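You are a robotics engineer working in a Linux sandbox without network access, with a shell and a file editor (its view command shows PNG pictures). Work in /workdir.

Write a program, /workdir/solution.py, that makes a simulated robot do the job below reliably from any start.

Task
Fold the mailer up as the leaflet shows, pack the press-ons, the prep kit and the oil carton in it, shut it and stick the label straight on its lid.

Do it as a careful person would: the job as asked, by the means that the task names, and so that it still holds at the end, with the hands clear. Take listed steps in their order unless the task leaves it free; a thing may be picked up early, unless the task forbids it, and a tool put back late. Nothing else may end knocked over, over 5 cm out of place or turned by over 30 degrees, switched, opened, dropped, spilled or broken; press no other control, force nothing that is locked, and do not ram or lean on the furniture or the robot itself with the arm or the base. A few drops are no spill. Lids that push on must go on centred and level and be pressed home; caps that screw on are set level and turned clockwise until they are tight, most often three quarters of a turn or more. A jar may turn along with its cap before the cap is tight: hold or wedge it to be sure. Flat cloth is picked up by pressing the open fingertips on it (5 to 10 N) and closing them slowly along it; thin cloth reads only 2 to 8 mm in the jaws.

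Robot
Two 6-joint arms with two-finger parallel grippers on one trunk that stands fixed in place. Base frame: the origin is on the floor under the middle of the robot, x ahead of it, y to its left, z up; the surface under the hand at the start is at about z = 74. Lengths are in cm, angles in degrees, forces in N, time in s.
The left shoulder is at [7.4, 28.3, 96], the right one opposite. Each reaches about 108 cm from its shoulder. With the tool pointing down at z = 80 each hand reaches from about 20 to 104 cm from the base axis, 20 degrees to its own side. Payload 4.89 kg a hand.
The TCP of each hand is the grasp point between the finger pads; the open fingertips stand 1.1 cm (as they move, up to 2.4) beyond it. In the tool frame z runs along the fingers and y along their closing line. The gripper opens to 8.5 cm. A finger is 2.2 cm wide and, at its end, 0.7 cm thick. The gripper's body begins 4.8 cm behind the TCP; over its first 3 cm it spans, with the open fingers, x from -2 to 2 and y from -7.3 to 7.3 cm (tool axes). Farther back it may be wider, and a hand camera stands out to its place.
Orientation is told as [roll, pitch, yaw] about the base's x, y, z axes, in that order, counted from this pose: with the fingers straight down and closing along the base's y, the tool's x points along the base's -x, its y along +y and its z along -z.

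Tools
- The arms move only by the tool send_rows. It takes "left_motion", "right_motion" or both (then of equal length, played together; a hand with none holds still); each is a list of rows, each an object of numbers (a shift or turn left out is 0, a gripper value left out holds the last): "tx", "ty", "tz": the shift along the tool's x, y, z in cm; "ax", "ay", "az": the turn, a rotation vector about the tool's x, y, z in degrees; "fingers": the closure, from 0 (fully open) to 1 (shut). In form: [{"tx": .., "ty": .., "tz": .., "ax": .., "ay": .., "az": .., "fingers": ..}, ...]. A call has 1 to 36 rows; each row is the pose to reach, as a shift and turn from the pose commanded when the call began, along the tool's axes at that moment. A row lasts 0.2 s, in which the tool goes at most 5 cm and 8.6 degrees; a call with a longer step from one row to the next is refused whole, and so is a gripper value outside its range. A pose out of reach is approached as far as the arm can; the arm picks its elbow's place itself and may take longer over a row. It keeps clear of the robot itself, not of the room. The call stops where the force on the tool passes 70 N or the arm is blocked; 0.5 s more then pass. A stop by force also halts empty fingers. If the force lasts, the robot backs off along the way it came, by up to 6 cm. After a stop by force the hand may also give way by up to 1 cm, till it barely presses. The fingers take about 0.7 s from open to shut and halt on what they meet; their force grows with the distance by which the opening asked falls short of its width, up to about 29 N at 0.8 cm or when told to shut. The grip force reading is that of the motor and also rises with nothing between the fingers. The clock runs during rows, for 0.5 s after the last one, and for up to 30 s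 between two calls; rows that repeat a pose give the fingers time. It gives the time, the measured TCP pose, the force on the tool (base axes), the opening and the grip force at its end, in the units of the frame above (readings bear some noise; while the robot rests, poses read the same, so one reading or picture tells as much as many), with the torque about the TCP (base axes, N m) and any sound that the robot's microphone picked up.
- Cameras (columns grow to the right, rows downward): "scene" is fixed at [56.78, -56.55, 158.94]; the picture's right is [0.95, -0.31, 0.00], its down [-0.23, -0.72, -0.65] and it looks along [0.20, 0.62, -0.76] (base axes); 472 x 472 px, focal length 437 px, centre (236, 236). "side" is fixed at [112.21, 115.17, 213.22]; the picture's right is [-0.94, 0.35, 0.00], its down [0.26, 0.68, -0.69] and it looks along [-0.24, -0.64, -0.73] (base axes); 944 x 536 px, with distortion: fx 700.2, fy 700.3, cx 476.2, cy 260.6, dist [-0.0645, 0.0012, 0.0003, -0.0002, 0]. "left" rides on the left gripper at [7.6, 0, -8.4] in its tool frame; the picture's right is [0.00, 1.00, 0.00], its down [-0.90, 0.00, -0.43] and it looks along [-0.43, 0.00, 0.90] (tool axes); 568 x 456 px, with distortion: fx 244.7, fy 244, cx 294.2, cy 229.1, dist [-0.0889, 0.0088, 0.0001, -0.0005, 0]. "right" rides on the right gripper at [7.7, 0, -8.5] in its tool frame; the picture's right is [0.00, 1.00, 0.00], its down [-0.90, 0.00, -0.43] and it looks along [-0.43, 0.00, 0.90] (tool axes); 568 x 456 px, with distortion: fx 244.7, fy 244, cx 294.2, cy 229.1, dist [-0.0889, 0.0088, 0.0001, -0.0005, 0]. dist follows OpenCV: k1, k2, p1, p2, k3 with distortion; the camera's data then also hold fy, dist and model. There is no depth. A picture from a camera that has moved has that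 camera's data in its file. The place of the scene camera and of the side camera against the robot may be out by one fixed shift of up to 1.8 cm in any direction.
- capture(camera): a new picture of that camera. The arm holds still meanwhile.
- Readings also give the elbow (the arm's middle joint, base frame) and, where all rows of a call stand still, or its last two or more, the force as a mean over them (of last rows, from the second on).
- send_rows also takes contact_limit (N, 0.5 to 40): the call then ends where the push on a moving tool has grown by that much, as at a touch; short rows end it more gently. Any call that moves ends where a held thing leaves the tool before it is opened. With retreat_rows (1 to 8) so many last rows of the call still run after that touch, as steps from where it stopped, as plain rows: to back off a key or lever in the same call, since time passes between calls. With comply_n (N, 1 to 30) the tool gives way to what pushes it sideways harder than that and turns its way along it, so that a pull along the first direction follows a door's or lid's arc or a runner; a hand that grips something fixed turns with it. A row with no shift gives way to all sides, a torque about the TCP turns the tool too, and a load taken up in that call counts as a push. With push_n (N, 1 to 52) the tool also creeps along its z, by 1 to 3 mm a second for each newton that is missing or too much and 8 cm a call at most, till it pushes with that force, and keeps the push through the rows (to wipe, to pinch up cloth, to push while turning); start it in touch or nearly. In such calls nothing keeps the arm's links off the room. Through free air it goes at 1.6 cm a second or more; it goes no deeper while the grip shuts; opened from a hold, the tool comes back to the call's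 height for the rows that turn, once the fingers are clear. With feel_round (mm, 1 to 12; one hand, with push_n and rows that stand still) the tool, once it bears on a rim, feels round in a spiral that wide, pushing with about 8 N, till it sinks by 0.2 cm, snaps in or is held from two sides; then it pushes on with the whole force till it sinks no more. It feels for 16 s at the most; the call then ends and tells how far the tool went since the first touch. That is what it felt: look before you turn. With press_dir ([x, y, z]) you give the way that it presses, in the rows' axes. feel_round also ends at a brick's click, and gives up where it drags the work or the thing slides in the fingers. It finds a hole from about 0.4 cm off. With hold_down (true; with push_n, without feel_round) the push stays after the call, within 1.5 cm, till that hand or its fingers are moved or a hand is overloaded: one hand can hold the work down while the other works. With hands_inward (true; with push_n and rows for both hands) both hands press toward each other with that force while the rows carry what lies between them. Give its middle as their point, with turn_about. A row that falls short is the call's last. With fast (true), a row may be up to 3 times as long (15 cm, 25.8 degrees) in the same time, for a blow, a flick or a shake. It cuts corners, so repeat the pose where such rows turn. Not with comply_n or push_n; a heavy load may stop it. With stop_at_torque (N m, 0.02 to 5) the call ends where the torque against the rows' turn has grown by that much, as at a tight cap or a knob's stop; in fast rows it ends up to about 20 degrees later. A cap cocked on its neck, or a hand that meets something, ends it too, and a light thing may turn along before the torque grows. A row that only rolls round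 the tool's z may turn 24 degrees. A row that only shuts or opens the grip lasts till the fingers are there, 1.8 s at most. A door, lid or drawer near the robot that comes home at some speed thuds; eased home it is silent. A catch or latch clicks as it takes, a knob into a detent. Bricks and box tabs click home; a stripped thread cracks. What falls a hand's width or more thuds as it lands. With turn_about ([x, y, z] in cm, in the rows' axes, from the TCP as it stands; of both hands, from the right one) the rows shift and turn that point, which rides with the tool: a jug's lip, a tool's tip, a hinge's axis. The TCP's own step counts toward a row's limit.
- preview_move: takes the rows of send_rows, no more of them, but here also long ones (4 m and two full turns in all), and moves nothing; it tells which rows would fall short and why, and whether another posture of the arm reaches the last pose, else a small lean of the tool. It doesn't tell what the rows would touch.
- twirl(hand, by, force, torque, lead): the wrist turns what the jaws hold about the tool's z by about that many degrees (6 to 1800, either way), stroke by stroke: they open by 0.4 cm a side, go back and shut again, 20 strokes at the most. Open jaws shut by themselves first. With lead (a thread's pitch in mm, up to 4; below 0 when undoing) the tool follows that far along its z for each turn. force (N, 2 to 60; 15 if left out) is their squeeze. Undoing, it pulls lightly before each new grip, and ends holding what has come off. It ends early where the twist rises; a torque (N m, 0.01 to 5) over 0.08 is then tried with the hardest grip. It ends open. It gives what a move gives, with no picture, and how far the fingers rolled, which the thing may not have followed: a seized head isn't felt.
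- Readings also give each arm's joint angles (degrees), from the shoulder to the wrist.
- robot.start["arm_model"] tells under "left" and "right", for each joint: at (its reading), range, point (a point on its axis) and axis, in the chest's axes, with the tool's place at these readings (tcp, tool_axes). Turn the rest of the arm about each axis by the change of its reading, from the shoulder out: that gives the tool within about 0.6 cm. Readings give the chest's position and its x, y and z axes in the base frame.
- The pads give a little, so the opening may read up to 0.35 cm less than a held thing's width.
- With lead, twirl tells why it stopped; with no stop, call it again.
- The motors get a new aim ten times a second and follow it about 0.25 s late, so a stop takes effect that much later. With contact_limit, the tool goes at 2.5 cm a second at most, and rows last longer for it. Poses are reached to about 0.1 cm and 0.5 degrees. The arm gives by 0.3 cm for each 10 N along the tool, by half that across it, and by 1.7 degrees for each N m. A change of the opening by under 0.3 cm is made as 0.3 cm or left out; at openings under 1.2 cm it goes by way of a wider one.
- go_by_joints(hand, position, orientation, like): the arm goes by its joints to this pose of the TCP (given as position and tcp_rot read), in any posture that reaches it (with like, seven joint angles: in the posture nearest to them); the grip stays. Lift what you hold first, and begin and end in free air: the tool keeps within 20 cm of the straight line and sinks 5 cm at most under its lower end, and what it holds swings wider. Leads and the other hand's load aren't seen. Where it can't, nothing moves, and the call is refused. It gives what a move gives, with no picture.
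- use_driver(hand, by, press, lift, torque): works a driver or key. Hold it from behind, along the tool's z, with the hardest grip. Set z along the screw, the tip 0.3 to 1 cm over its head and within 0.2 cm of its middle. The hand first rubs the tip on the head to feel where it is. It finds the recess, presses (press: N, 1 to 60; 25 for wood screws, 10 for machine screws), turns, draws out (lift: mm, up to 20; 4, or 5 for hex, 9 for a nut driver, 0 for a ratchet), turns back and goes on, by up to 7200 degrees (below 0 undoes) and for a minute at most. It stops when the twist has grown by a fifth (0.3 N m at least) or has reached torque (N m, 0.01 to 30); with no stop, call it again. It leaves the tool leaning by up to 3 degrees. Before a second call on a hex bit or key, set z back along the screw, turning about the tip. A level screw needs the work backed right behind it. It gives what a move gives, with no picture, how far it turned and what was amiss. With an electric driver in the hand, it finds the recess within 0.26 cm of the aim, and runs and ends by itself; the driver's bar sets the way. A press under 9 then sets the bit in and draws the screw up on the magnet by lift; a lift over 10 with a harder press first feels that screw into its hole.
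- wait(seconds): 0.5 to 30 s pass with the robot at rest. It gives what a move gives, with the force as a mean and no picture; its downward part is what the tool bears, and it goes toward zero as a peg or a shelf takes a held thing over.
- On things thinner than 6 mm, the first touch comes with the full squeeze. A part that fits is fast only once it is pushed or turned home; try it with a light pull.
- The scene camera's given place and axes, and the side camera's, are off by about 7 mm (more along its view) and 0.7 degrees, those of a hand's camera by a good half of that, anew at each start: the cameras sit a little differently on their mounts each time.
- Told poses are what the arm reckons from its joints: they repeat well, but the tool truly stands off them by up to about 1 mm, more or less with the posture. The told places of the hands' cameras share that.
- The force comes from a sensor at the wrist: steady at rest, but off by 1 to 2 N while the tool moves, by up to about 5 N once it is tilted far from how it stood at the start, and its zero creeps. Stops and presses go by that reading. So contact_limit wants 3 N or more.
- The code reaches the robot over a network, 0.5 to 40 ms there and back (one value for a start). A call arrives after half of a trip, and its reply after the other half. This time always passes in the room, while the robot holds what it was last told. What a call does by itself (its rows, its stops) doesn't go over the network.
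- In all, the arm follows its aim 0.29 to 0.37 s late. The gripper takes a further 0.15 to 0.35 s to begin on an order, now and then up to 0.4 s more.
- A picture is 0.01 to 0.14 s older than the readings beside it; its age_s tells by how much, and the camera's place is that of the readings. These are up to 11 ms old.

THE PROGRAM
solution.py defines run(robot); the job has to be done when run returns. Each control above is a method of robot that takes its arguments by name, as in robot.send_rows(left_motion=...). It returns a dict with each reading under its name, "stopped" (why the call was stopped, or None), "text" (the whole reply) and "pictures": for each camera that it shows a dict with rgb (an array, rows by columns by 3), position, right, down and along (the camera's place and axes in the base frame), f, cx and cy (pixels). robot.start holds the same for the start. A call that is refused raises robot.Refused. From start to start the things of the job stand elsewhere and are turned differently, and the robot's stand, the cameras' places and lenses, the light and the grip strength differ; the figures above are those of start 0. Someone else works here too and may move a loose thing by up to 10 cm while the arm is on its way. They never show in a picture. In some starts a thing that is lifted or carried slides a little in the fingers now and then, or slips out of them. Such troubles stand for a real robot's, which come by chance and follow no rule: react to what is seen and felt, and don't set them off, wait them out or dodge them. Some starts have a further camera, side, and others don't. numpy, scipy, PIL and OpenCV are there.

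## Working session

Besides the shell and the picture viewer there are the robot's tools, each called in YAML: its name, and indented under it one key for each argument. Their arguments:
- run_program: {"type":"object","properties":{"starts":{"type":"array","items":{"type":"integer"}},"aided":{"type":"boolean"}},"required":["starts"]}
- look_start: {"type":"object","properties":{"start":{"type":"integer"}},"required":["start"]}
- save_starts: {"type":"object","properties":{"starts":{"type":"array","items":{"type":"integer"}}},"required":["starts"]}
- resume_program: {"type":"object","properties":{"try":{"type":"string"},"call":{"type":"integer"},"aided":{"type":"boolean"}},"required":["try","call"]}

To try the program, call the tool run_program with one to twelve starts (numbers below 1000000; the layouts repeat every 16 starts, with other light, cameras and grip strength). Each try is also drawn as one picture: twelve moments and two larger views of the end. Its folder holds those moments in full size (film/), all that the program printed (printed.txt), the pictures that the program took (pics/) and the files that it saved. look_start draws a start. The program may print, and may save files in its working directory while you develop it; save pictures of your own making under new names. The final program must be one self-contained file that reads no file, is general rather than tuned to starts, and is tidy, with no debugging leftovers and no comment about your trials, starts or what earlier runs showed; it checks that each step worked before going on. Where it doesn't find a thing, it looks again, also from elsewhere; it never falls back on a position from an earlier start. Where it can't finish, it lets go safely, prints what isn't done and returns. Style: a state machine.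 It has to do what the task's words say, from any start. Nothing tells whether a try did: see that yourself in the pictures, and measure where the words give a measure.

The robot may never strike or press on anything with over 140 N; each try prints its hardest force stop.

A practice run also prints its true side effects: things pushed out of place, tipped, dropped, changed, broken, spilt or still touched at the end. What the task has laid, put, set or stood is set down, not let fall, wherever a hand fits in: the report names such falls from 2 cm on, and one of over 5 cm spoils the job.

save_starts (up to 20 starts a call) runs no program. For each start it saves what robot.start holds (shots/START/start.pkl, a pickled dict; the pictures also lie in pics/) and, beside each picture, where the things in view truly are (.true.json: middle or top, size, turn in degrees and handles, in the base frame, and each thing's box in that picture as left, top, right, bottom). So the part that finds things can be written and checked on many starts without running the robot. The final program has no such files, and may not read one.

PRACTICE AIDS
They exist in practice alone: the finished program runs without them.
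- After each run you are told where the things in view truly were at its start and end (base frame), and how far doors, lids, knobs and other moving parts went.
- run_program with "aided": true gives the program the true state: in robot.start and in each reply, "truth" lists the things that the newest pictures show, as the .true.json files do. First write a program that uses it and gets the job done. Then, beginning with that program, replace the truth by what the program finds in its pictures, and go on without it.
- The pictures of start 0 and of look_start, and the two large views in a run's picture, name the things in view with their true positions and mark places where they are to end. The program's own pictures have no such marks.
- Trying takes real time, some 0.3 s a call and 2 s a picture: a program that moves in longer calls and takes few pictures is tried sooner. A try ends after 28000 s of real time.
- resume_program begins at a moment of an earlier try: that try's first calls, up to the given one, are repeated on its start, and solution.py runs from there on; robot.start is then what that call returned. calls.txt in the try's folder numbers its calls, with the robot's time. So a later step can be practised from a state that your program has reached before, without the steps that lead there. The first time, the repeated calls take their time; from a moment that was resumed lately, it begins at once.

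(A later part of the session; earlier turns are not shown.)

```bash
cd /workdir && cat src/a_sight.py; cat dev/aid.py dev/mk.py dev/dry.py dev/t6.py
```

```text
# ---------------------------------------------------------------- seeing

# colours as the logarithms of red over green and of blue over green
GREY, WOOD, PINK = vec(0.02, -0.10), vec(0.27, -0.42), vec(0.33, 0.02)
CELL = 0.5
GRID = np.stack(np.meshgrid(np.arange(15, 135, CELL), np.arange(-90, 90, CELL), indexing="ij"), -1)


def ramp(values, low, high):
    return np.clip((values - low) / (high - low), 0, 1).astype(np.float32)


def sample(image, pixels):
    pixels = pixels.astype(np.float32)
    return cv2.remap(image, pixels[..., 0], pixels[..., 1], cv2.INTER_LINEAR)


def sort_colours(rgb, clear):
    """For each kind of surface, how much each pixel looks like it, with the table as the white balance."""
    rgb = cv2.GaussianBlur(rgb.astype(np.float32), (0, 0), 0.7) + 3
    tone, light = np.log(rgb[..., ::2] / rgb[..., 1:2]), rgb.mean(2)
    table = WOOD
    for radius in (0.22, 0.14, 0.1):
        near = clear & (np.linalg.norm(tone - table, axis=2) < radius) & (light > 25)
        table = np.median(tone[near], axis=0) if near.sum() > 3000 else table
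    light = light / np.median(light[near] if near.sum() > 3000 else light[clear])
    shares = (tone - table + WOOD - GREY) @ np.linalg.inv([WOOD - GREY, PINK - GREY])
    woody, pinky = shares[..., 0], shares[..., 1]
    yellow = ramp(woody, 1.3, 2.2) * ramp(-pinky, 0.2, 0.7)
    wood = ramp(woody, 0.25, 0.85) * (1 - yellow)
    red = ramp(pinky, 1.7, 2.3) * ramp(light, 0.2, 0.35)
    pink = ramp(pinky, 0.15, 0.8) * (1 - cv2.dilate(red, np.ones((5, 5))))
    thing = np.clip(1 - wood - pink, 0, 1)
    pink *= ramp(light / (cv2.dilate(light * pink, np.ones((5, 5))) + 1e-3), 0.3, 0.85)  # not the dark cut edges
    plain = thing * (1 - yellow) * (1 - red)
    return {"pink": pink, "wood": wood, "yellow": yellow, "red": red, "thing": thing,
            "white": plain * ramp(light, 0.55, 1.05), "black": plain * (1 - ramp(light, 0.5, 0.8))}


class View:
    """A hand camera's picture, freed from its distortion, with its colours sorted."""

    def __init__(self, hand, picture, mounts):
        self.hand, self.mounts = hand, mounts
        self.told = np.array(picture["position"], float), np.c_[picture["right"], picture["down"], picture["along"]]
        f, (rows, columns) = picture["f"], picture["rgb"].shape[:2]
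        lens = vec([f, 0, picture["cx"]], [0, picture.get("fy", f), picture["cy"]], [0, 0, 1])
        self.f, self.centre = f, vec(columns, rows) * 0.6
        ideal = vec([f, 0, self.centre[0]], [0, f, self.centre[1]], [0, 0, 1])
        u, v = cv2.initUndistortRectifyMap(lens, np.array(picture.get("dist", np.zeros(5))), None, ideal,
                                           (int(1.2 * columns), int(0.96 * rows)), cv2.CV_32FC1)
        fingers = v - lens[1, 2] > 0.09 * f + 0.5 * np.maximum(0, np.abs(u - lens[0, 2]) - 0.37 * f)
        clear = (u > 1) & (u < columns - 2) & (v > 1) & ~fingers
        self.clear = clear.astype(np.float32)
        self.paint = sort_colours(cv2.remap(picture["rgb"], u, v, cv2.INTER_CUBIC), clear)

    def place(self):
        """The camera's true place and axes: as told, corrected by how it sits on its mount."""
        (position, R), mount = self.told, self.mounts[self.hand]
        return position + R @ mount[:3], R @ rot(mount[3:])

    def project(self, points):
        position, R = self.place()
        seen = (points - position) @ R
        return self.centre + self.f * seen[..., :2] / np.maximum(seen[..., 2:], 1.0)

    def silhouette(self, faces, shrink=1):
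        mask = np.zeros((self.clear.shape[0] // shrink, self.clear.shape[1] // shrink), np.uint8)
        corners = np.round(16 * ((self.project(np.vstack(faces)) + 0.5) / shrink - 0.5)).astype(np.int32)
        for face in np.split(corners, np.cumsum([len(face) for face in faces])[:-1]):
            cv2.fillPoly(mask, [face], 1, shift=4)
        return mask


def top_view(views, paint, height):
    """How much each cell of a level plane over the table looks like this paint."""
    points = np.dstack([GRID, np.full(GRID.shape[:2], TABLE + height)])
    total, weights = 0.0, 1e-9
    for view in views:
        pixels, offset = view.project(points), view.place()[0] - points
        weight = sample(view.clear, pixels) * (offset[..., 2] / np.linalg.norm(offset, axis=2)) ** 4
        total, weights = total + weight * sample(view.paint[paint], pixels), weights + weight
    return (total / weights).astype(np.float32)


def match(inside, around, outlines, yaws, allowed=True, rim=1.5):
    """Where a flat shape fits a top view best: `inside` is high on it and `around` low on a rim round it."""
    half = int((np.linalg.norm(np.vstack(outlines), axis=1).max() + rim) / CELL) + 2
    best = -np.inf, None
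    for yaw in yaws:
        shape = np.zeros((2 * half + 1, 2 * half + 1), np.uint8)
        for outline in outlines:
            cells = np.asarray(outline) @ rot(yaw * Z)[:2, :2].T / CELL + half
            cv2.fillPoly(shape, [np.round(16 * cells[:, ::-1]).astype(np.int32)], 1, shift=4)
        ring = cv2.dilate(shape, np.ones((3, 3), np.uint8), iterations=int(rim / CELL)) - shape
        score = (cv2.filter2D(inside, -1, shape / shape.sum(), borderType=cv2.BORDER_CONSTANT)
                 - cv2.filter2D(around, -1, ring / ring.sum(), borderType=cv2.BORDER_CONSTANT))
        cell = np.unravel_index(np.argmax(np.where(allowed, score, -1)), score.shape)
        if score[cell] > best[0]:
            best = float(score[cell]), Frame(*GRID[cell], yaw)
    return best


def overlap(views, paint, other):
    """A function that tells how well faces cover the pixels of `paint` and keep off those of `other`."""
    shrink = 3
    gains = []
    for view in views:
        rows, columns = (n // shrink for n in view.clear.shape)
        gain = view.clear * (1.25 * view.paint[paint] - 0.75 * view.paint[other] - 0.25)
        gains.append(gain[:rows * shrink, :columns * shrink].reshape(rows, shrink, columns, shrink).mean((1, 3)))
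    return lambda faces: sum(float((gain * view.silhouette(faces, shrink)).sum()) for view, gain in zip(views, gains))


def climb(score, values, steps, halvings=3):
    """Raises the score by trying steps along each value, then finer ones."""
    values, best = np.array(values, float), score(values)
    for moves in (np.diag(steps) / 2 ** i for i in range(halvings + 1)):
        better = True
        while better:
            better = False
            for move in np.vstack([moves, -moves]):
                while (tried := score(values + move)) > best:
                    values, best, better = values + move, tried, True
    return values, best


def find_edges(view, faces, paint, reach):
    """Follows the outline of the faces and looks across it for the paint's edge.

    Gives the outline's points as blends of the corners, their outward normals, the pixels where the
    edge was found, and how many points were in view.
    """
    pixels, mask = view.project(np.vstack(faces)), view.silhouette(faces).astype(np.float32)
    ends = np.cumsum([len(face) for face in faces])
    following = np.arange(1, ends[-1] + 1)
    following[ends - 1] = np.r_[0, ends[:-1]]
    along = pixels[following] - pixels
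    lengths = np.linalg.norm(along, axis=1)
    counts = np.minimum(lengths // 4, 40).astype(int)
    first = np.repeat(np.arange(len(pixels)), counts)
    share = np.concatenate([(np.arange(n) + 0.5) / max(n, 1) for n in counts])
    blends = np.zeros((len(first), len(pixels)))
    blends[np.arange(len(first)), first], blends[np.arange(len(first)), following[first]] = 1 - share, share
    at, normals = view.project(blends @ np.vstack(faces)), along[first, ::-1] * [1, -1] / lengths[first, None]
    offsets = np.arange(-reach - 3, reach + 3.1, 0.5)
    if not len(at):
        return blends, normals, at, 0
    sides = sample(mask, at[:, None] + vec(-2.5, 2.5)[:, None] * normals[:, None])
    normals *= np.where(sides[:, 0] > sides[:, 1], 1, -1)[:, None]
    lines = at[:, None] + offsets[:, None] * normals[:, None]
    outer = (np.abs(sides[:, 0] - sides[:, 1]) > 0.9) & (sample(view.clear, lines).min(1) > 0.9)
    kernel = vec(0.5, 1, 1, 1, 1, 0.5, 0, -0.5, -1, -1, -1, -1, -0.5)[None] / 5
    drop = cv2.filter2D(sample(view.paint[paint], lines), -1, kernel, borderType=cv2.BORDER_REPLICATE)
    peak = np.argmax((drop * (1 - 0.4 * np.abs(offsets) / reach))[:, 6:-6], axis=1) + 6
    window = peak[:, None] + np.arange(-4, 5)
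    drops = np.take_along_axis(drop, window, 1)
    weights = np.maximum(drops - 0.6 * drops.max(1, keepdims=True), 0) + 1e-9
    found = at + normals * ((weights * offsets[window]).sum(1) / weights.sum(1))[:, None]
    good = outer & (drops.max(1) > 0.35)
    return blends[good], normals[good], found[good], int(outer.sum())


def fit(views, shape, paint, values, spread, reaches=(8, 4, 2)):
    """Lays the outline of shape(values, eye) on the paint's edges in all views.

    Gives the values and the share of the outline that was found where it should be.
    """
    guess = values = np.array(values, float)
    for reach in reaches:
        edges = [find_edges(view, shape(values, view.place()[0]), paint, reach) for view in views]

        def misses(trial):
            parts = [((view.project(blends @ np.vstack(shape(trial, view.place()[0]))) - found) * normals).sum(1)
                     for view, (blends, normals, found, _) in zip(views, edges)]
            return np.concatenate(parts)

        for _ in range(2):
            miss = misses(values)
            slopes = np.transpose([(misses(values + 0.01 * step) - miss) / 0.01 for step in np.diag(spread)])
            change = np.zeros(len(values))
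            for _ in range(5):
                weights = 0.3 / (1 + ((miss + slopes @ change) / (0.25 * reach + 0.2)) ** 2)
                change = -np.linalg.solve(slopes.T * weights @ slopes + np.eye(len(values)),
                                          slopes.T * weights @ miss + (values - guess) / spread)
            values = values + change * spread
    return values, float((np.abs(misses(values)) < 1.5).sum() / max(20, sum(edge[3] for edge in edges)))


def block(frame, size, height=0.0):
    """The faces of a box whose underside lies at this height."""
    low = frame.point(np.c_[rectangle(size), np.full(4, height)])
    high = low + size[2] * Z
    return [high] + [np.array([low[i - 1], low[i], high[i], high[i - 1]]) for i in range(4)]


def board_faces(frame, folds, eye):
    """The mailer's panels by the faces that they turn to the eye."""
    faces = []
    for name, (R, shift) in fold(folds).items():
        middle, normal = frame.point(OUTLINES[name] @ R.T + shift), frame.R @ R[:, 2]
        faces.append(middle + normal * BOARD / 2 * np.sign((eye - middle[0]) @ normal))
    return faces


# ---------------------------------------------------------------- finding things

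GOODS = {"press-ons": (10.0, 5.2, 1.7), "prep kit": (8.5, 3.6, 1.6), "oil carton": (11.5, 2.0, 1.8)}
GOODS_PAINT = {"press-ons": "red", "prep kit": "white", "oil carton": "yellow"}
LABEL, LABEL_Z = (6.0, 8.5, 0.0), 7.5
FEEDER, FEEDER_BEHIND = (9.0, 9.5, 4.5), 2.75
LEAFLET_WIDTH, LEAFLET_TOP = 42.0, vec(0, 13.4, 26.5)


def rectangle(size):
    return oblong(-size[0] / 2, size[0] / 2, -size[1] / 2, size[1] / 2)


def find_table(views):
    """The table's near edge and its right and left ends, or None."""
    count, labels, stats, _ = cv2.connectedComponentsWithStats((top_view(views, "wood", 0) > 0.6).astype(np.uint8))
    if count < 2 or stats[1:, 4].max() * CELL ** 2 < 2500:
        return None
    top = labels == 1 + np.argmax(stats[1:, 4])
    near = np.percentile(GRID[np.argmax(top[:, top.any(0)], axis=0), 0, 0], 25)
    across = GRID[top & (GRID[..., 0] < near + 25)][:, 1]
    return float(near), float(np.percentile(across, 0.2)), float(np.percentile(across, 99.8))


def on_table(table, margin=0.0):
    near, right, left = table
    return (GRID[..., 0] > near + margin) & (GRID[..., 1] > right + margin) & (GRID[..., 1] < left - margin)


def within(frame, radius):
    return np.linalg.norm(GRID - frame.origin[:2], axis=2) < radius


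def find_blank(views):
    pink = top_view(views, "pink", BOARD)
    score, frame = match(pink, pink, [outline[:, :2] for outline in OUTLINES.values()], range(0, 360, 6))
    return frame if score > 0.55 else None


def filled(plan, cells):
    """A top view with the gaps closed that print leaves in a paint."""
    return cv2.morphologyEx(plan, cv2.MORPH_CLOSE, cv2.getStructuringElement(cv2.MORPH_ELLIPSE, (cells, cells)))


def calibrate(views, box, mounts):
    """Finds, from many views of the flat blank, how each camera sits on its mount. Gives the blank's frame, or None."""
    def shape(values, eye):
        mounts["left"], mounts["right"] = values[3:9], values[9:]
        return board_faces(Frame(*values[:3]), {}, eye)

    values, quality = fit(views, shape, "pink", np.r_[box.values, np.zeros(12)], vec(2, 2, 5, *[0.3] * 12), (12, 8, 4, 2, 2))
    shape(values if quality > 0.8 else np.zeros(15), Z)
    return Frame(*values[:3]) if quality > 0.8 else None


def find_mailer(views, box, folds, creases, least=0.55):
    """The mailer's frame near `box` and the angles of the named creases, or None."""
    def shaped(values):
        return Frame(*values[:3]), {**folds, **dict(zip(creases, values[3:]))}

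    def score(values):
        return covers(list(panels(*shaped(values)).values())) - 0.3 * np.abs(values[3:] - expected[3:]).sum()

    covers, expected = overlap(views, "pink", "wood"), vec(*box.values, *(folds.get(name, 0) for name in creases))
    values = expected.copy()
    for i in range(3, len(values)):
        values = max([values] + [np.r_[values[:i], angle, values[i + 1:]] for angle in range(0, 100, 15)], key=score)
    values, _ = climb(score, values, [2, 2, 4] + [10] * len(creases), 2)
    values, quality = fit(views, lambda v, eye: board_faces(*shaped(v), eye), "pink", values,
                          vec(1, 1, 3, *[8] * len(creases)), (8, 4, 2))
    LAST['quality'] = quality  #D
    return (Frame(*values[:3]), dict(zip(creases, values[3:]))) if quality > least else None


def search_mailer(views, folds, creases):
    """The same with no idea of where the mailer stands."""
    covers, pink = overlap(views, "pink", "wood"), cv2.blur(top_view(views, "pink", 3), (25, 25))
    x, y = GRID[np.unravel_index(np.argmax(cv2.blur(pink, (15, 15))), pink.shape)]
    guesses = [climb(lambda v: covers(list(panels(Frame(*v), folds).values())), [x, y, yaw], [6, 6, 12], 2)
               for yaw in range(-180, 180, 45)]
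    return find_mailer(views, Frame(*max(guesses, key=lambda guess: guess[1])[0]), folds, creases, 0.45)


def leaflet_face(frame):
    foot = vec([-LEAFLET_WIDTH / 2, 0, 0], [LEAFLET_WIDTH / 2, 0, 0])
    return [frame.point(np.vstack([foot, foot[::-1] + LEAFLET_TOP]))]


def find_leaflet(views, table):
    """A frame in the middle of the leaflet's foot, its y pointing back under the sheet, or None."""
    near, right, left = table
    covers = overlap(views, "thing", "wood")
    guesses = [climb(lambda v: covers(leaflet_face(Frame(*v))), [near + 50, y, -90], [2, 4, 4], 2)
               for y in np.linspace(right + 45, left - 45, 3)]
    values, quality = fit(views, lambda v, eye: leaflet_face(Frame(*v)), "thing", max(guesses, key=lambda g: g[1])[0],
                          vec(2, 2, 5), (12, 6, 3))
    return Frame(*values) if quality > 0.15 else None


def find_good(views, name, allowed):
    """Where one of the goods lies on the table, or None."""
    size = GOODS[name]
    own = ramp(cv2.blur(top_view(views, GOODS_PAINT[name], size[2]), (9, 9)), 0.01, 0.08)
    looks = top_view(views, "thing", size[2]) * (0.3 + 0.7 * own)
    score, frame = match(looks, looks, [rectangle(size)], range(0, 180, 6), allowed)
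    if score < 0.45:
        return None
    values, quality = fit(views, lambda v, eye: block(Frame(*v), size), "thing", frame.values, vec(1, 1, 8), (5, 3, 2))
    return Frame(*values) if quality > 0.35 else None


def find_label(views, allowed):
    """The label on its feeder, its y pointing from the free end to the feeder's post, or None."""
    white = filled(top_view(views, "white", LABEL_Z), 3)
    feeder = cv2.blur(top_view(views, "black", FEEDER[2] / 2), (25, 25)) > 0.03
    score, frame = match(white, white, [rectangle(LABEL)], range(0, 180, 6), allowed & feeder, rim=1.0)
    if score < 0.5:
        return None
    covers = overlap(views, "thing", "wood")
    frame = max(frame, frame.shifted(0, 0, 180), key=lambda label: covers(block(label.shifted(0, FEEDER_BEHIND), FEEDER)))
    values, quality = fit(views, lambda v, eye: block(Frame(*v), LABEL, LABEL_Z)[:1], "white", frame.values,
                          vec(1, 1, 8), (6, 3, 2))
    return Frame(*values) if quality > 0.35 else None


import pickle, base64, zlib
TRUTH, LAST, NCALL, RAW, DUMPS = {}, {}, [0], [], [0]
STRICT, UNTIL, SAVED = True, None, None
def _note(o):
    t = o.get('truth')
    if t:
        t = t['things'] if isinstance(t, dict) else t
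        for x in TRUTH.values(): x['fresh'] = False
        for x in t: TRUTH[x['name']] = dict(x, fresh=True)
class Counted:
    def __init__(s, robot): s.r = robot; s.start = robot.start; s.Refused = robot.Refused; _note(robot.start)
    def __getattr__(s, name):
        def call(**k):
            o = getattr(s.r, name)(**k); NCALL[0] += 1; _note(o)
            st = o.get('stopped')
            if st and 'changed by' not in st: print('   STOP', NCALL[0], st[8:150])
            m = re.search(r"heard:[^.\n]*", o.get('text', ''))
            if m: print('   SOUND', NCALL[0], m.group(0))
            if name == 'capture': RAW.append((k['camera'], o['pictures'][k['camera']])); del RAW[:-14]
            return o
        return call
def short(n):
    n = n.split()[1:]
    return n[0] if len(n) == 1 else ''.join(w[0] for w in n)
KEY = {'front': 'fw', 'back': 'bw', 'lid': 'lid', 'tuck': 'tf', **{f'{s} {p}': s[0] + k for s in SIDE for p, k in (('front ear', 'fe'), ('back ear', 'be'), ('wing', 'lw'), ('outer', 'ow'), ('top', 'wt'), ('inner', 'iw'))}}
def ang(n): return next((x['now'] for x in TRUTH.values() if 'now' in x and short(x['name']) == n), np.nan)
def say(H, tag, M=None, hands='', only=None):
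    out = f" [{tag}] c{NCALL[0]} "
    for h in [h for h in SIDE if h[0] in hands]:
        tip, F = H.pose(h).tip, np.array(H.state[h + '_ft_force'], float)
        if M: tip, F = M.local(tip), F @ M.R
        out += f"{h[0].upper()}{np.round(tip, 1).tolist()} F{np.round(F).astype(int).tolist()} w{H.width(h):.2f} ".replace(', ', ',')
    m = TRUTH.get('mailer')
    if m and M and m['fresh']: out += f"off{np.round(M.local(m['centre'])[:2], 1).tolist()}{wrap(m['yaw'] - M.yaw):.0f} ".replace(', ', ',')
    a = [f"{short(x['name'])}={x['now']:.0f}" for x in TRUTH.values() if 'now' in x and x['fresh'] and (short(x['name']) in only.split() if only else abs(x['now']) > 3 and abs(x['now'] - 90) > 3)]
    print(out + ' '.join(sorted(a)))
def snap(H, *cams):
    for c in cams: H.robot.capture(camera=c)
def err(F, name, per=360):
    t = TRUTH.get(name)
    if not t or F is None: return '?'
    return f"({F.origin[0] - t['centre'][0]:.2f},{F.origin[1] - t['centre'][1]:.2f},{wrap(F.yaw - t['yaw'], per):.1f}{'' if t['fresh'] else ' old'})"
def dump(job, kind, n, **more):
    DUMPS[0] += 1
    pickle.dump(dict(raw=RAW[-n:], mounts=job.mounts, box=job.box and job.box.values, folds=dict(job.folds), truth=TRUTH, **more), open(f'{kind}{NCALL[0]:03d}.pkl', 'wb'))
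def seen(job, views, creases):
    print(f" look c{NCALL[0]} {np.round(job.box.values, 1)} err{err(job.box, 'mailer')} q{LAST['quality']:.2f}", *[f"{c}={job.folds[c]:.0f}/{ang(KEY[c]):.0f}" for c in creases])
    dump(job, 'look', len(views), creases=creases)
def seen_all(job, views):
    print(' table', np.round(job.table), 'bench', job.bench.values, 'box', np.round(job.box.values), err(job.box, 'mailer'), *[err(p, n, 180) for n, p in job.goods.items()], err(job.label, 'label'), 'leaflet', np.round(job.leaflet.values))
    dump(job, 'all', len(views))
def seen_good(job, name):
    t = TRUTH.get(name)
    if name in job.packed and t: print(f"  {name} lies", np.round(job.box.local(t['centre']), 1), round(wrap(t['yaw'] - job.box.yaw)), t['tilt'], t['foot_top_z'])
    else: print(f"  {name} c{NCALL[0]}", np.round(job.goods[name].values), err(job.goods[name], name, 180)); dump(job, 'good', 1, name=name)
def seen_held(job, name):
    job.view('right'); t = TRUTH.get(name)
    if t: print(f"  {name} held", np.round(job.box.local(t['centre']), 1), round(wrap(t['yaw'] - job.box.yaw)), t['tilt'])
    p = job.hands.pose('left'); dump(job, 'held', 1, name=name, hand=(p.tip, p.R, p.width))
def seen_label(job, views=None, held=None):
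    t = TRUTH.get('label')
    print('  label', err(job.label, 'label'), t and (np.round(job.box.local(t['centre']), 2), round(wrap(t['yaw'] - job.box.yaw)), t['tilt'], t['foot_top_z']), views and (np.round(LAST['values'], 2), LAST['quality']))
    p = job.hands.pose('right'); dump(job, 'label', 1, hand=(p.tip, p.R, p.width))
def freeze(o):
    if isinstance(o, Frame): return ('Frame', o.values)
    if isinstance(o, Pose): return ('Pose', o.tip, o.R, o.width)
    return {k: freeze(v) for k, v in o.items()} if isinstance(o, dict) else o
def thaw(o):
    if isinstance(o, tuple) and o and isinstance(o[0], str): return Frame(*o[1]) if o[0] == 'Frame' else Pose(*o[1:]) if o[0] == 'Pose' else o
    return {k: thaw(v) for k, v in o.items()} if isinstance(o, dict) else o
def checkpoint(job, state):
    H = job.hands
    print(f"== {state} c{NCALL[0]} t={H.state['clock']:.0f}")
    pickle.dump((state, NCALL[0], freeze({k: v for k, v in job.__dict__.items() if k != 'hands'}), freeze({k: v for k, v in H.__dict__.items() if k not in ('robot', 'state')})), open(f'cp{NCALL[0]:03d}.pkl', 'wb'))
    return state != UNTIL
def restore(job, state):
    job.hands.robot = Counted(job.hands.robot)
    if SAVED:
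        state, NCALL[0], a, b = pickle.loads(zlib.decompress(base64.b64decode(SAVED)))
        job.__dict__.update(thaw(a)); job.hands.__dict__.update(thaw(b))
    return job, state
#!/usr/bin/env python3
"""mk.py final | mk.py [from=runs/X/cpNNN.pkl] [until=state] [strict=0] [extra=file]"""
import sys,base64,zlib,py_compile,os
os.chdir('/workdir')
src=''.join(open(f'src/{n}.py').read() for n in 'a_geom a_model a_sight b_hands c_fold d_pack e_shut f_job'.split())
if sys.argv[1:]==['final']:
    src=''.join(l for l in src.splitlines(True) if not l.rstrip().endswith('#D'))
else:
    o=dict(a.split('=',1) for a in sys.argv[1:]); src+=open('dev/aid.py').read()
    if 'from' in o: src+=f"SAVED={base64.b64encode(zlib.compress(open(o['from'],'rb').read()))!r}\n"
    src+=f"UNTIL={o.get('until')!r}\nSTRICT={o.get('strict','1')=='1'}\n"
    if 'extra' in o: src+=open(o['extra']).read()
open('solution.py','w').write(src); py_compile.compile('solution.py',doraise=True)
import sys,inspect
from collections import defaultdict
def load(files):
    g={}
    exec(''.join(open(f).read() for f in files),g); g['say']=lambda *a,**k:None; return g
def dryhands(g):
    np=g['np']
    class Dry(g['Hands']):
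        def __init__(s):
            s.aim={h:g['Pose']([55,30*k,105],g['DOWN'],8.5) for h,k in g['SIDE'].items()}; s.load={h:None for h in s.aim}; s.obstacles={}; s.clicks=0
            s.log=defaultdict(lambda:[99,99,99]); s.tag=''; s.state=defaultdict(float); s.widths={}
        def pose(s,h): return s.aim[h]
        def width(s,h): return s.aim[h].width
        def settle(s,h): pass
        def travel(s,h,goal,height=12): s.move(h,goal)
        def move_both(s,ways,**o):
            fn=next(f.function for f in inspect.stack(0)[1:] if f.function not in('move','glide','travel','grip','touch','push','hold_down','withdraw','lift','pin','unpin','leave_wall'))
            for h,w in ways.items():
                for p in ([w] if isinstance(w,g['Pose']) else w):
                    s.aim[h]=p; e=s.log[s.tag+fn+' '+h[0]]; e[0]=min(e[0],g['reach_margin'](h,p))
                    e[1]=min(e[1],g['gap'](g['spheres'](h,p),g['spheres'](g['OTHER'][h],s.aim[g['OTHER'][h]])))
            return 'contact_limit' in o
    return Dry
import sys,pickle,time; sys.path.insert(0,'dev'); from dry import *
g=load([f'src/{n}.py' for n in 'a_geom a_model a_sight b_hands c_fold d_pack e_shut f_job'.split()]); globals().update(g); Dry=dryhands(g)
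from col import truth
np.set_printoptions(precision=1,suppress=True,linewidth=160)
TAB={0:(56,-65,65),4:(46,-70,60),7:(56,-75,55),10:(41,-70,60),12:(36,-65,65),13:(56,-55,75),14:(36,-65,65),15:(51,-70,60)}
LEAF={0:(110.4,4.7,-80),4:(96.5,-9.5,-93),7:(107.9,-9,-95),10:(90.5,4.5,-91),12:(90.4,6.8,-98),13:(107.3,-6,-87),14:(88.6,-2,-84),15:(101,-5.3,-79)}
for i in TAB:
    T=truth(i); F=lambda n:Frame(*T[n]['centre'][:2],T[n]['yaw']); t0=time.time()
    job=Job.__new__(Job); H=job.hands=Dry(); H.aim['right']=Pose([55,-50,110],DOWN,8.5); job.folds={}; job.goods={}; job.table=TAB[i]
    job.note_box(F('mailer')); job.note_label(F('label')); job.leaflet=Frame(*LEAF[i]); H.obstacles["leaflet"] = cover(leaflet_face(job.leaflet.shifted(0, 1))[0], 2.5, 1.3)
    for n in GOODS: job.note_good(n,F(n))
    job.bench=job.choose_bench(); way=job.turning_way(); space=job.work_space()
    print(i,'bench',job.bench.values,'way',len(way),'gap',round(min(gap(blank_spheres(f),np.vstack([H.obstacles['feeder'],H.obstacles['leaflet']])) for f in way),1),end=' ')
    while True:
        w=[n for n,p in job.goods.items() if gap(good_spheres(n,p),space)<1]
        if not w: break
        n=max(w,key=lambda n:grasp_room(H,n,handier(H,n,job.goods[n]))); job.goods[n]=handier(H,n,job.goods[n]); r=grasp_room(H,n,job.goods[n])
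        p=job.parking_place(n,space); job.note_good(n,p); print(n[:4],f'room{r:.1f}',p.values[:2],end=' ')
    k=0
    while apart(job.box,job.flat_place())>1 or askew(job.box,job.flat_place())>2:
        job.note_box(drag(H,job.turning_way(),job.table[0])); k+=1
        if k>6: break
    L=F('label'); rm=min(reach_margin('right',p) for p in (over_label(L),L.pose(Pose([0,-7,7.5],LABEL_HOLD,3)),L.pose(Pose([0,-2.6,15],LABEL_HOLD,3))))
    print('strokes',k,'label reach',round(rm),f'{time.time()-t0:.0f}s')
def seq(box):
    H=Dry(); H.width=lambda h:0.3
    def park(*hs):
        for h in hs: H.aim[h]=Pose([55,55*SIDE[h],105],DOWN,8.5)
    H.touch=lambda h,p,f=4,s=0:(H.move(h,p),f<6)[1]
    H.tag='w:'
    for h in SIDE: H.move(h,box.pose(Pose([-SIDE[h]*16,4,27],from_side(-SIDE[h],40),3.0)))
    for hand in SIDE:
        park('left','right'); steady_lid(H,OTHER[hand],box,0,0); fold_flap(H,hand,box,1,90,WING_X,13.6)
    park('left','right'); H.tag='t:'; hold_box(H,box); bend_tuck(H,box,0,0); tuck_in(H,box,0,46)
    H.tag='l:'; H.move('right',laying(box,40,lift=4)); H.move('left',box.pose(Pose([0, 9, 23], axes(leaning(15, 180), -X), 3.0))); stick_label(H,box,(0,0,0))
    return H.log
cs=[(60,0),(65,0),(68,0),(65,-3),(60,15),(57,17),(65,15)]
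L=[seq(Frame(x,y,-90)) for x,y in cs]
print(' '*22,*[f'{str(c):>9}' for c in cs])
for k in L[0]: print(f'{k:22}',*[f'{l[k][0]:5.0f}/{min(l[k][1],30):<3.0f}' for l in L])
```

```bash
cd /workdir && python dev/mk.py && ls runs | tail -3
```

```text
039_start29
039_start30
039_start31
```

run_program:
  starts: [6]
  aided: true

```text
start 6: the program ran to its end; ended at 584 s after 223 calls; force stops 1, the hardest at 70 N; side effects: order box front is still touched; order box left inner is still touched; order box left side is still touched; picture: runs/040_start6/film.png
truly, at the start (base frame, cm): mailer middle [60.0, -4.8, 74.1], turned -90.0 degrees; press-ons middle [89.5, 20.9, 74.8], turned -73.0 degrees; mailer inside top [60.4, -4.8, 74.3], turned -90.0 degrees; prep kit middle [70.0, 26.8, 74.8], turned -135.0 degrees; oil carton middle [57.3, 30.6, 74.9], turned 19.0 degrees; label middle [70.9, -39.2, 81.5], turned -85.0 degrees; mailer right back ear middle [69.1, -16.4, 74.1], turned to 0.0 degrees (shut 90.0, open 0.0); label feeder middle [73.7, -39.0, 77.7], turned -85.0 degrees; mailer right inner wall middle [60.0, -24.5, 74.1], turned to 0.0 degrees (shut 90.0, open 0.0); mailer right wall top middle [60.0, -21.0, 74.1], turned to 0.0 degrees (shut 90.0, open 0.0); mailer right outer wall middle [60.0, -17.4, 74.1], turned to -0.0 degrees (shut 90.0, open 0.0); mailer right lid wing middle [78.2, -15.4, 74.1], turned to 0.0 degrees (shut 90.0, open 0.0); mailer left inner wall middle [60.0, 14.9, 74.1], turned to 0.0 degrees (shut 90.0, open 0.0); mailer back wall middle [69.2, -4.8, 74.1], turned to -0.0 degrees (shut 90.0, open 0.0); mailer right front ear middle [51.0, -16.4, 74.1], turned to -0.0 degrees (shut 90.0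, open 0.0); mailer left wall top middle [60.0, 11.4, 74.1], turned to 0.0 degrees (shut 90.0, open 0.0)
truly, at the end (base frame, cm): mailer middle [64.2, -1.7, 74.2], turned -94.0 degrees; press-ons middle [89.1, 41.8, 74.8], turned -73.0 degrees; mailer inside top [64.6, -1.7, 74.3], turned -94.0 degrees; prep kit middle [70.9, 40.0, 74.8], turned -135.0 degrees; oil carton middle [56.8, 43.9, 74.9], turned 20.0 degrees; label middle [70.9, -39.2, 81.5], turned -85.0 degrees; mailer front wall middle [58.3, -1.3, 77.4], turned to 90.2 degrees (shut 90.0, open 0.0); mailer left front ear middle [61.6, 7.5, 77.3], turned to 90.2 degrees (shut 90.0, open 0.0); mailer left outer wall middle [64.9, 7.6, 77.5], turned to 90.1 degrees (shut 90.0, open 0.0); mailer left wall top middle [64.9, 7.5, 81.0], turned to 10.9 degrees (shut 90.0, open 0.0); mailer right front ear middle [60.3, -10.4, 77.3], turned to 90.0 degrees (shut 90.0, open 0.0); mailer left back ear middle [68.8, 7.0, 77.8], turned to 89.7 degrees (shut 90.0, open 0.0); mailer left inner wall middle [64.8, 7.2, 84.5], turned to -6.8 degrees (shut 90.0, open 0.0); mailer right back ear middle [67.5, -11.0, 77.7], turned to 89.4 degrees (shut 90.0, open 0.0); mailer right outer wall middle [63.3, -14.3, 74.2], turned to 0.3 degrees (shut 90.0, open 0.0); mailer back wall middle [70.7, -2.2, 77.4], turned to 78.4 degrees (shut 90.0, open 0.0)
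truly, parts that move: mailer right back ear turns from 90 (shut) to 0 (open) degrees: 0 at the start, -44.4 to 153.8 on the way, 89.4 at the end; mailer right inner wall turns from 90 (shut) to 0 (open) degrees: 0 at the start, 0 to 1 on the way, 0.7 at the end; mailer right wall top turns from 90 (shut) to 0 (open) degrees: 0 at the start, -0.9 to 1.1 on the way, -0.4 at the end; mailer right outer wall turns from 90 (shut) to 0 (open) degrees: -0 at the start, -0 to 4.8 on the way, 0.3 at the end; mailer right lid wing turns from 90 (shut) to 0 (open) degrees: 0 at the start, 0 to 1.1 on the way, 0.9 at the end; mailer left inner wall turns from 90 (shut) to 0 (open) degrees: 0 at the start, -16.6 to 7.7 on the way, -6.8 at the end; mailer back wall turns from 90 (shut) to 0 (open) degrees: -0 at the start, -0 to 152.4 on the way, 78.4 at the end; mailer right front ear turns from 90 (shut) to 0 (open) degrees: -0 at the start, -0 to 154.7 on the way, 90 at the end
11] w0.00 off[0.1,0.3]0 fw=64
 [over] c104 R[3.4,-4.2,3.2] F[0,-3,2] w0.00 off[0.1,0.3]0 fw=131 lfe=0 rfe=0
 look c110 [ 63.2   1.1 -89.9] err(0.08,0.04,0.1) q0.88 front=75/76
== back wall c110 t=227
 [pinned] c122 L[-5.6,25.4,1.5] F[-2,0,-2] w0.00 R[-2.0,0.1,0.4] F[1,-5,26] w0.00 off[0.3,0.1]-2 bw=7 fw=75 lid=5
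 [stage2] c132 L[-6.0,-4.8,15.5] F[-2,0,-1] w0.00 off[0.4,0.0]-2 lid=6
 [overfold] c138 L[-6.1,2.2,3.5] F[-2,5,20] w0.00 off[0.8,0.2]-3 bw=152 lbe=-41 rbe=-44
   STOP 141 in row 2 (right hand): the held thing left the tool; the commanded pose is now the measured one
 look c146 [ 63.5   0.4 -93.1] err(0.08,0.12,-0.1) q0.84 front=74/75 back=90/89 lid=-0/0
== ears c146 t=337
 [flap] c154 L[-6.0,-3.1,2.2] F[-3,0,-1] w0.00 off[0.1,-0.1]0 bw=85 lbe=-12 lfe=153
 [flap] c160 L[-5.9,3.3,2.3] F[-2,-2,-1] w0.00 off[0.2,0.0]-1 bw=80 lbe=149
   ROUTE right poor -0.5 to [ 67. -16. 101.]
 look c168 [ 64.    0.7 -94.1] err(0.05,0.08,-0.1) q0.85 front=75/76 back=80/80
 [flap] c176 R[6.0,-3.2,2.1] F[0,-3,2] w0.00 off[0.1,-0.0]-1 bw=80 lbe=87 rbe=-21 rfe=155
 [flap] c182 R[5.9,3.8,2.6] F[0,-4,1] w0.00 off[-0.0,0.0]0 bw=78 lbe=87 rbe=154
 look c190 [ 64.4   0.3 -93.6] err(0.03,0.04,0.4) q0.90 front=75/76 back=79/78
== sides c190 t=455
 [rise] c199 L[-10.0,-0.5,11.9] F[-2,-1,-2] w0.00 off[0.0,0.1]-0 liw=5 low=84 lwt=6
 [roll] c200 L[-7.9,-0.4,10.8] F[-5,0,2] w2.35 off[0.2,0.1]-0 liw=7 lwt=8
 [closed] c203 L[-8.9,-0.4,10.2] F[-6,-1,-1] w0.00 off[0.2,0.1]-0 liw=4 low=90 lwt=6 row=0
 [press] c205 L[-8.1,-1.4,8.6] F[-20,5,32] w2.12 off[0.5,-0.1]-0 liw=6 low=89 lwt=11 row=0
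   STOP 209 in row 7 (left hand): the held thing left the tool; the commanded pose is now the measured one
 [closed] c211 L[-9.2,-0.8,6.4] F[-7,-1,1] w0.00 off[0.8,0.0]-1 liw=-5 low=91 lwt=16 row=0
 [press] c213 L[-9.5,-0.7,6.0] F[-21,-6,32] w1.73 off[0.9,0.0]-1 liw=-14 low=91 lwt=22 row=0
 [closed] c217 L[-10.1,-0.3,5.6] F[-6,-6,18] w0.00 off[1.0,0.1]-2 liw=-4 low=83 lwt=17 row=0
 [press] c219 L[-8.9,-2.3,-0.2] F[-33,-4,34] w1.75 off[1.8,-0.2]-0 liw=-7 low=91 lwt=10 row=0
   STOP 220 in row 4 (left hand): the force on the tool passed its limit at 70 N (the readings are from after the stop); the commanded pose is now the mea
sides: stopped in row 4 (left hand): the force on the tool passed its limit at 70 N (the readings are from after the stop); the commanded pose is now the measured one
 [failed] c223 L[-8.8,-2.1,-0.2] F[-5,-1,1] w2.27 R[5.9,-6.0,3.4] F[4,0,0] w0.28 off[2.0,-0.1]-0 bw=78 liw=-7 lwt=11
```

```bash
cd /workdir && head -40 runs/040_start6/printed.txt; ls runs/040_start6 runs/040_start6/pics | head -70; grep -n "def roll_side" -A45 src_old/c_fold.py
```

```text
== survey c0 t=0
 table [ 46. -70.  60.] bench [ 63.   2. -90.] box [ 60.  -5. -90.] (0.02,0.05,0.1) (-0.27,-0.05,0.4) (0.07,0.05,1.1) (0.04,-0.12,0.5) (0.11,0.23,0.5) leaflet [56. 60.  1.]
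== make room c30 t=49
  prep kit c32 [  70.   27. -135.] (0.05,0.13,0.2)
 [down -0.17] c39 L[71.0,40.0,74.6] F[0,0,1] w3.60 
== make room c41 t=70
  oil carton c43 [  58.   31. -160.] (0.22,-0.01,0.5)
 [down -0.04] c50 L[57.0,43.9,74.3] F[0,0,0] w1.95 
== make room c52 t=90
  press-ons c54 [ 90.  21. -72.] (0.01,0.22,0.6)
 [down -0.25] c61 L[89.1,41.9,74.5] F[1,0,1] w5.20 
== make room c63 t=113
 look c67 [ 60.1  -4.7 -89.9] err(0.06,0.06,0.1) q0.92
== turn blank c67 t=121
 [dragged 5/5 {'left': (-19.5, 0), 'right': (19.5, 0)}] c73 L[63.0,21.4,74.8] F[-3,-4,12] w0.00 R[62.9,-17.6,74.8] F[-4,-3,10] w0.00 
 look c78 [ 62.4  -0.3 -90.5] err(0.06,0.05,0.5) q0.89
 [dragged 3/3 {'left': (-19.5, 0), 'right': (19.5, 0)}] c84 L[63.0,21.4,74.8] F[-2,-3,13] w0.00 R[63.0,-17.7,74.8] F[-4,-4,9] w0.00 
 look c89 [ 62.9   1.2 -90.3] err(0.03,0.09,-0.3) q0.91
== front wall c89 t=180
 [edge] c96 R[3.5,-13.3,0.0] F[1,-14,4] w0.00 off[0.1,0.1]0 fw=-0
 [edge up] c102 R[3.6,-9.6,5.9] F[4,-9,11] w0.00 off[0.1,0.3]0 fw=64
 [over] c104 R[3.4,-4.2,3.2] F[0,-3,2] w0.00 off[0.1,0.3]0 fw=131 lfe=0 rfe=0
 look c110 [ 63.2   1.1 -89.9] err(0.08,0.04,0.1) q0.88 front=75/76
== back wall c110 t=227
 [pinned] c122 L[-5.6,25.4,1.5] F[-2,0,-2] w0.00 R[-2.0,0.1,0.4] F[1,-5,26] w0.00 off[0.3,0.1]-2 bw=7 fw=75 lid=5
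 [stage2] c132 L[-6.0,-4.8,15.5] F[-2,0,-1] w0.00 off[0.4,0.0]-2 lid=6
 [overfold] c138 L[-6.1,2.2,3.5] F[-2,5,20] w0.00 off[0.8,0.2]-3 bw=152 lbe=-41 rbe=-44
   STOP 141 in row 2 (right hand): the held thing left the tool; the commanded pose is now the measured one
 look c146 [ 63.5   0.4 -93.1] err(0.08,0.12,-0.1) q0.84 front=74/75 back=90/89 lid=-0/0
== ears c146 t=337
 [flap] c154 L[-6.0,-3.1,2.2] F[-3,0,-1] w0.00 off[0.1,-0.1]0 bw=85 lbe=-12 lfe=153
 [flap] c160 L[-5.9,3.3,2.3] F[-2,-2,-1] w0.00 off[0.2,0.0]-1 bw=80 lbe=149
   ROUTE right poor -0.5 to [ 67. -16. 101.]
 look c168 [ 64.    0.7 -94.1] err(0.05,0.08,-0.1) q0.85 front=75/76 back=80/80
 [flap] c176 R[6.0,-3.2,2.1] F[0,-3,2] w0.00 off[0.1,-0.0]-1 bw=80 lbe=87 rbe=-21 rfe=155
 [flap] c182 R[5.9,3.8,2.6] F[0,-4,1] w0.00 off[-0.0,0.0]0 bw=78 lbe=87 rbe=154
 look c190 [ 64.4   0.3 -93.6] err(0.03,0.04,0.4) q0.90 front=75/76 back=79/78
== sides c190 t=455
 [rise] c199 L[-10.0,-0.5,11.9] F[-2,-1,-2] w0.00 off[0.0,0.1]-0 liw=5 low=84 lwt=6
 [roll] c200 L[-7.9,-0.4,10.8] F[-5,0,2] w2.35 off[0.2,0.1]-0 liw=7 lwt=8
runs/040_start6:
all030.pkl
calls.txt
cp000.pkl
cp030.pkl
cp041.pkl
cp052.pkl
cp063.pkl
cp067.pkl
cp089.pkl
cp110.pkl
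cp146.pkl
cp190.pkl
film
film.png
good032.pkl
good043.pkl
good054.pkl
look067.pkl
look078.pkl
look089.pkl
look110.pkl
look146.pkl
look168.pkl
look190.pkl
pics
printed.txt
solution.py

runs/040_start6/pics:
000_left.json
000_left.png
000_right.json
000_right.png
000_scene.json
000_scene.png
000_side.json
000_side.png
003_left.json
003_left.png
004_right.json
004_right.png
008_left.json
008_left.png
009_right.json
009_right.png
013_left.json
013_left.png
014_right.json
014_right.png
016_left.json
016_left.png
019_left.json
019_left.png
023_right.json
023_right.png
026_right.json
026_right.png
031_left.json
031_left.png
032_right.json
032_right.png
036_left.json
036_left.png
037_right.json
037_right.png
040_left.json
040_left.png
054_left.json
054_left.png
```

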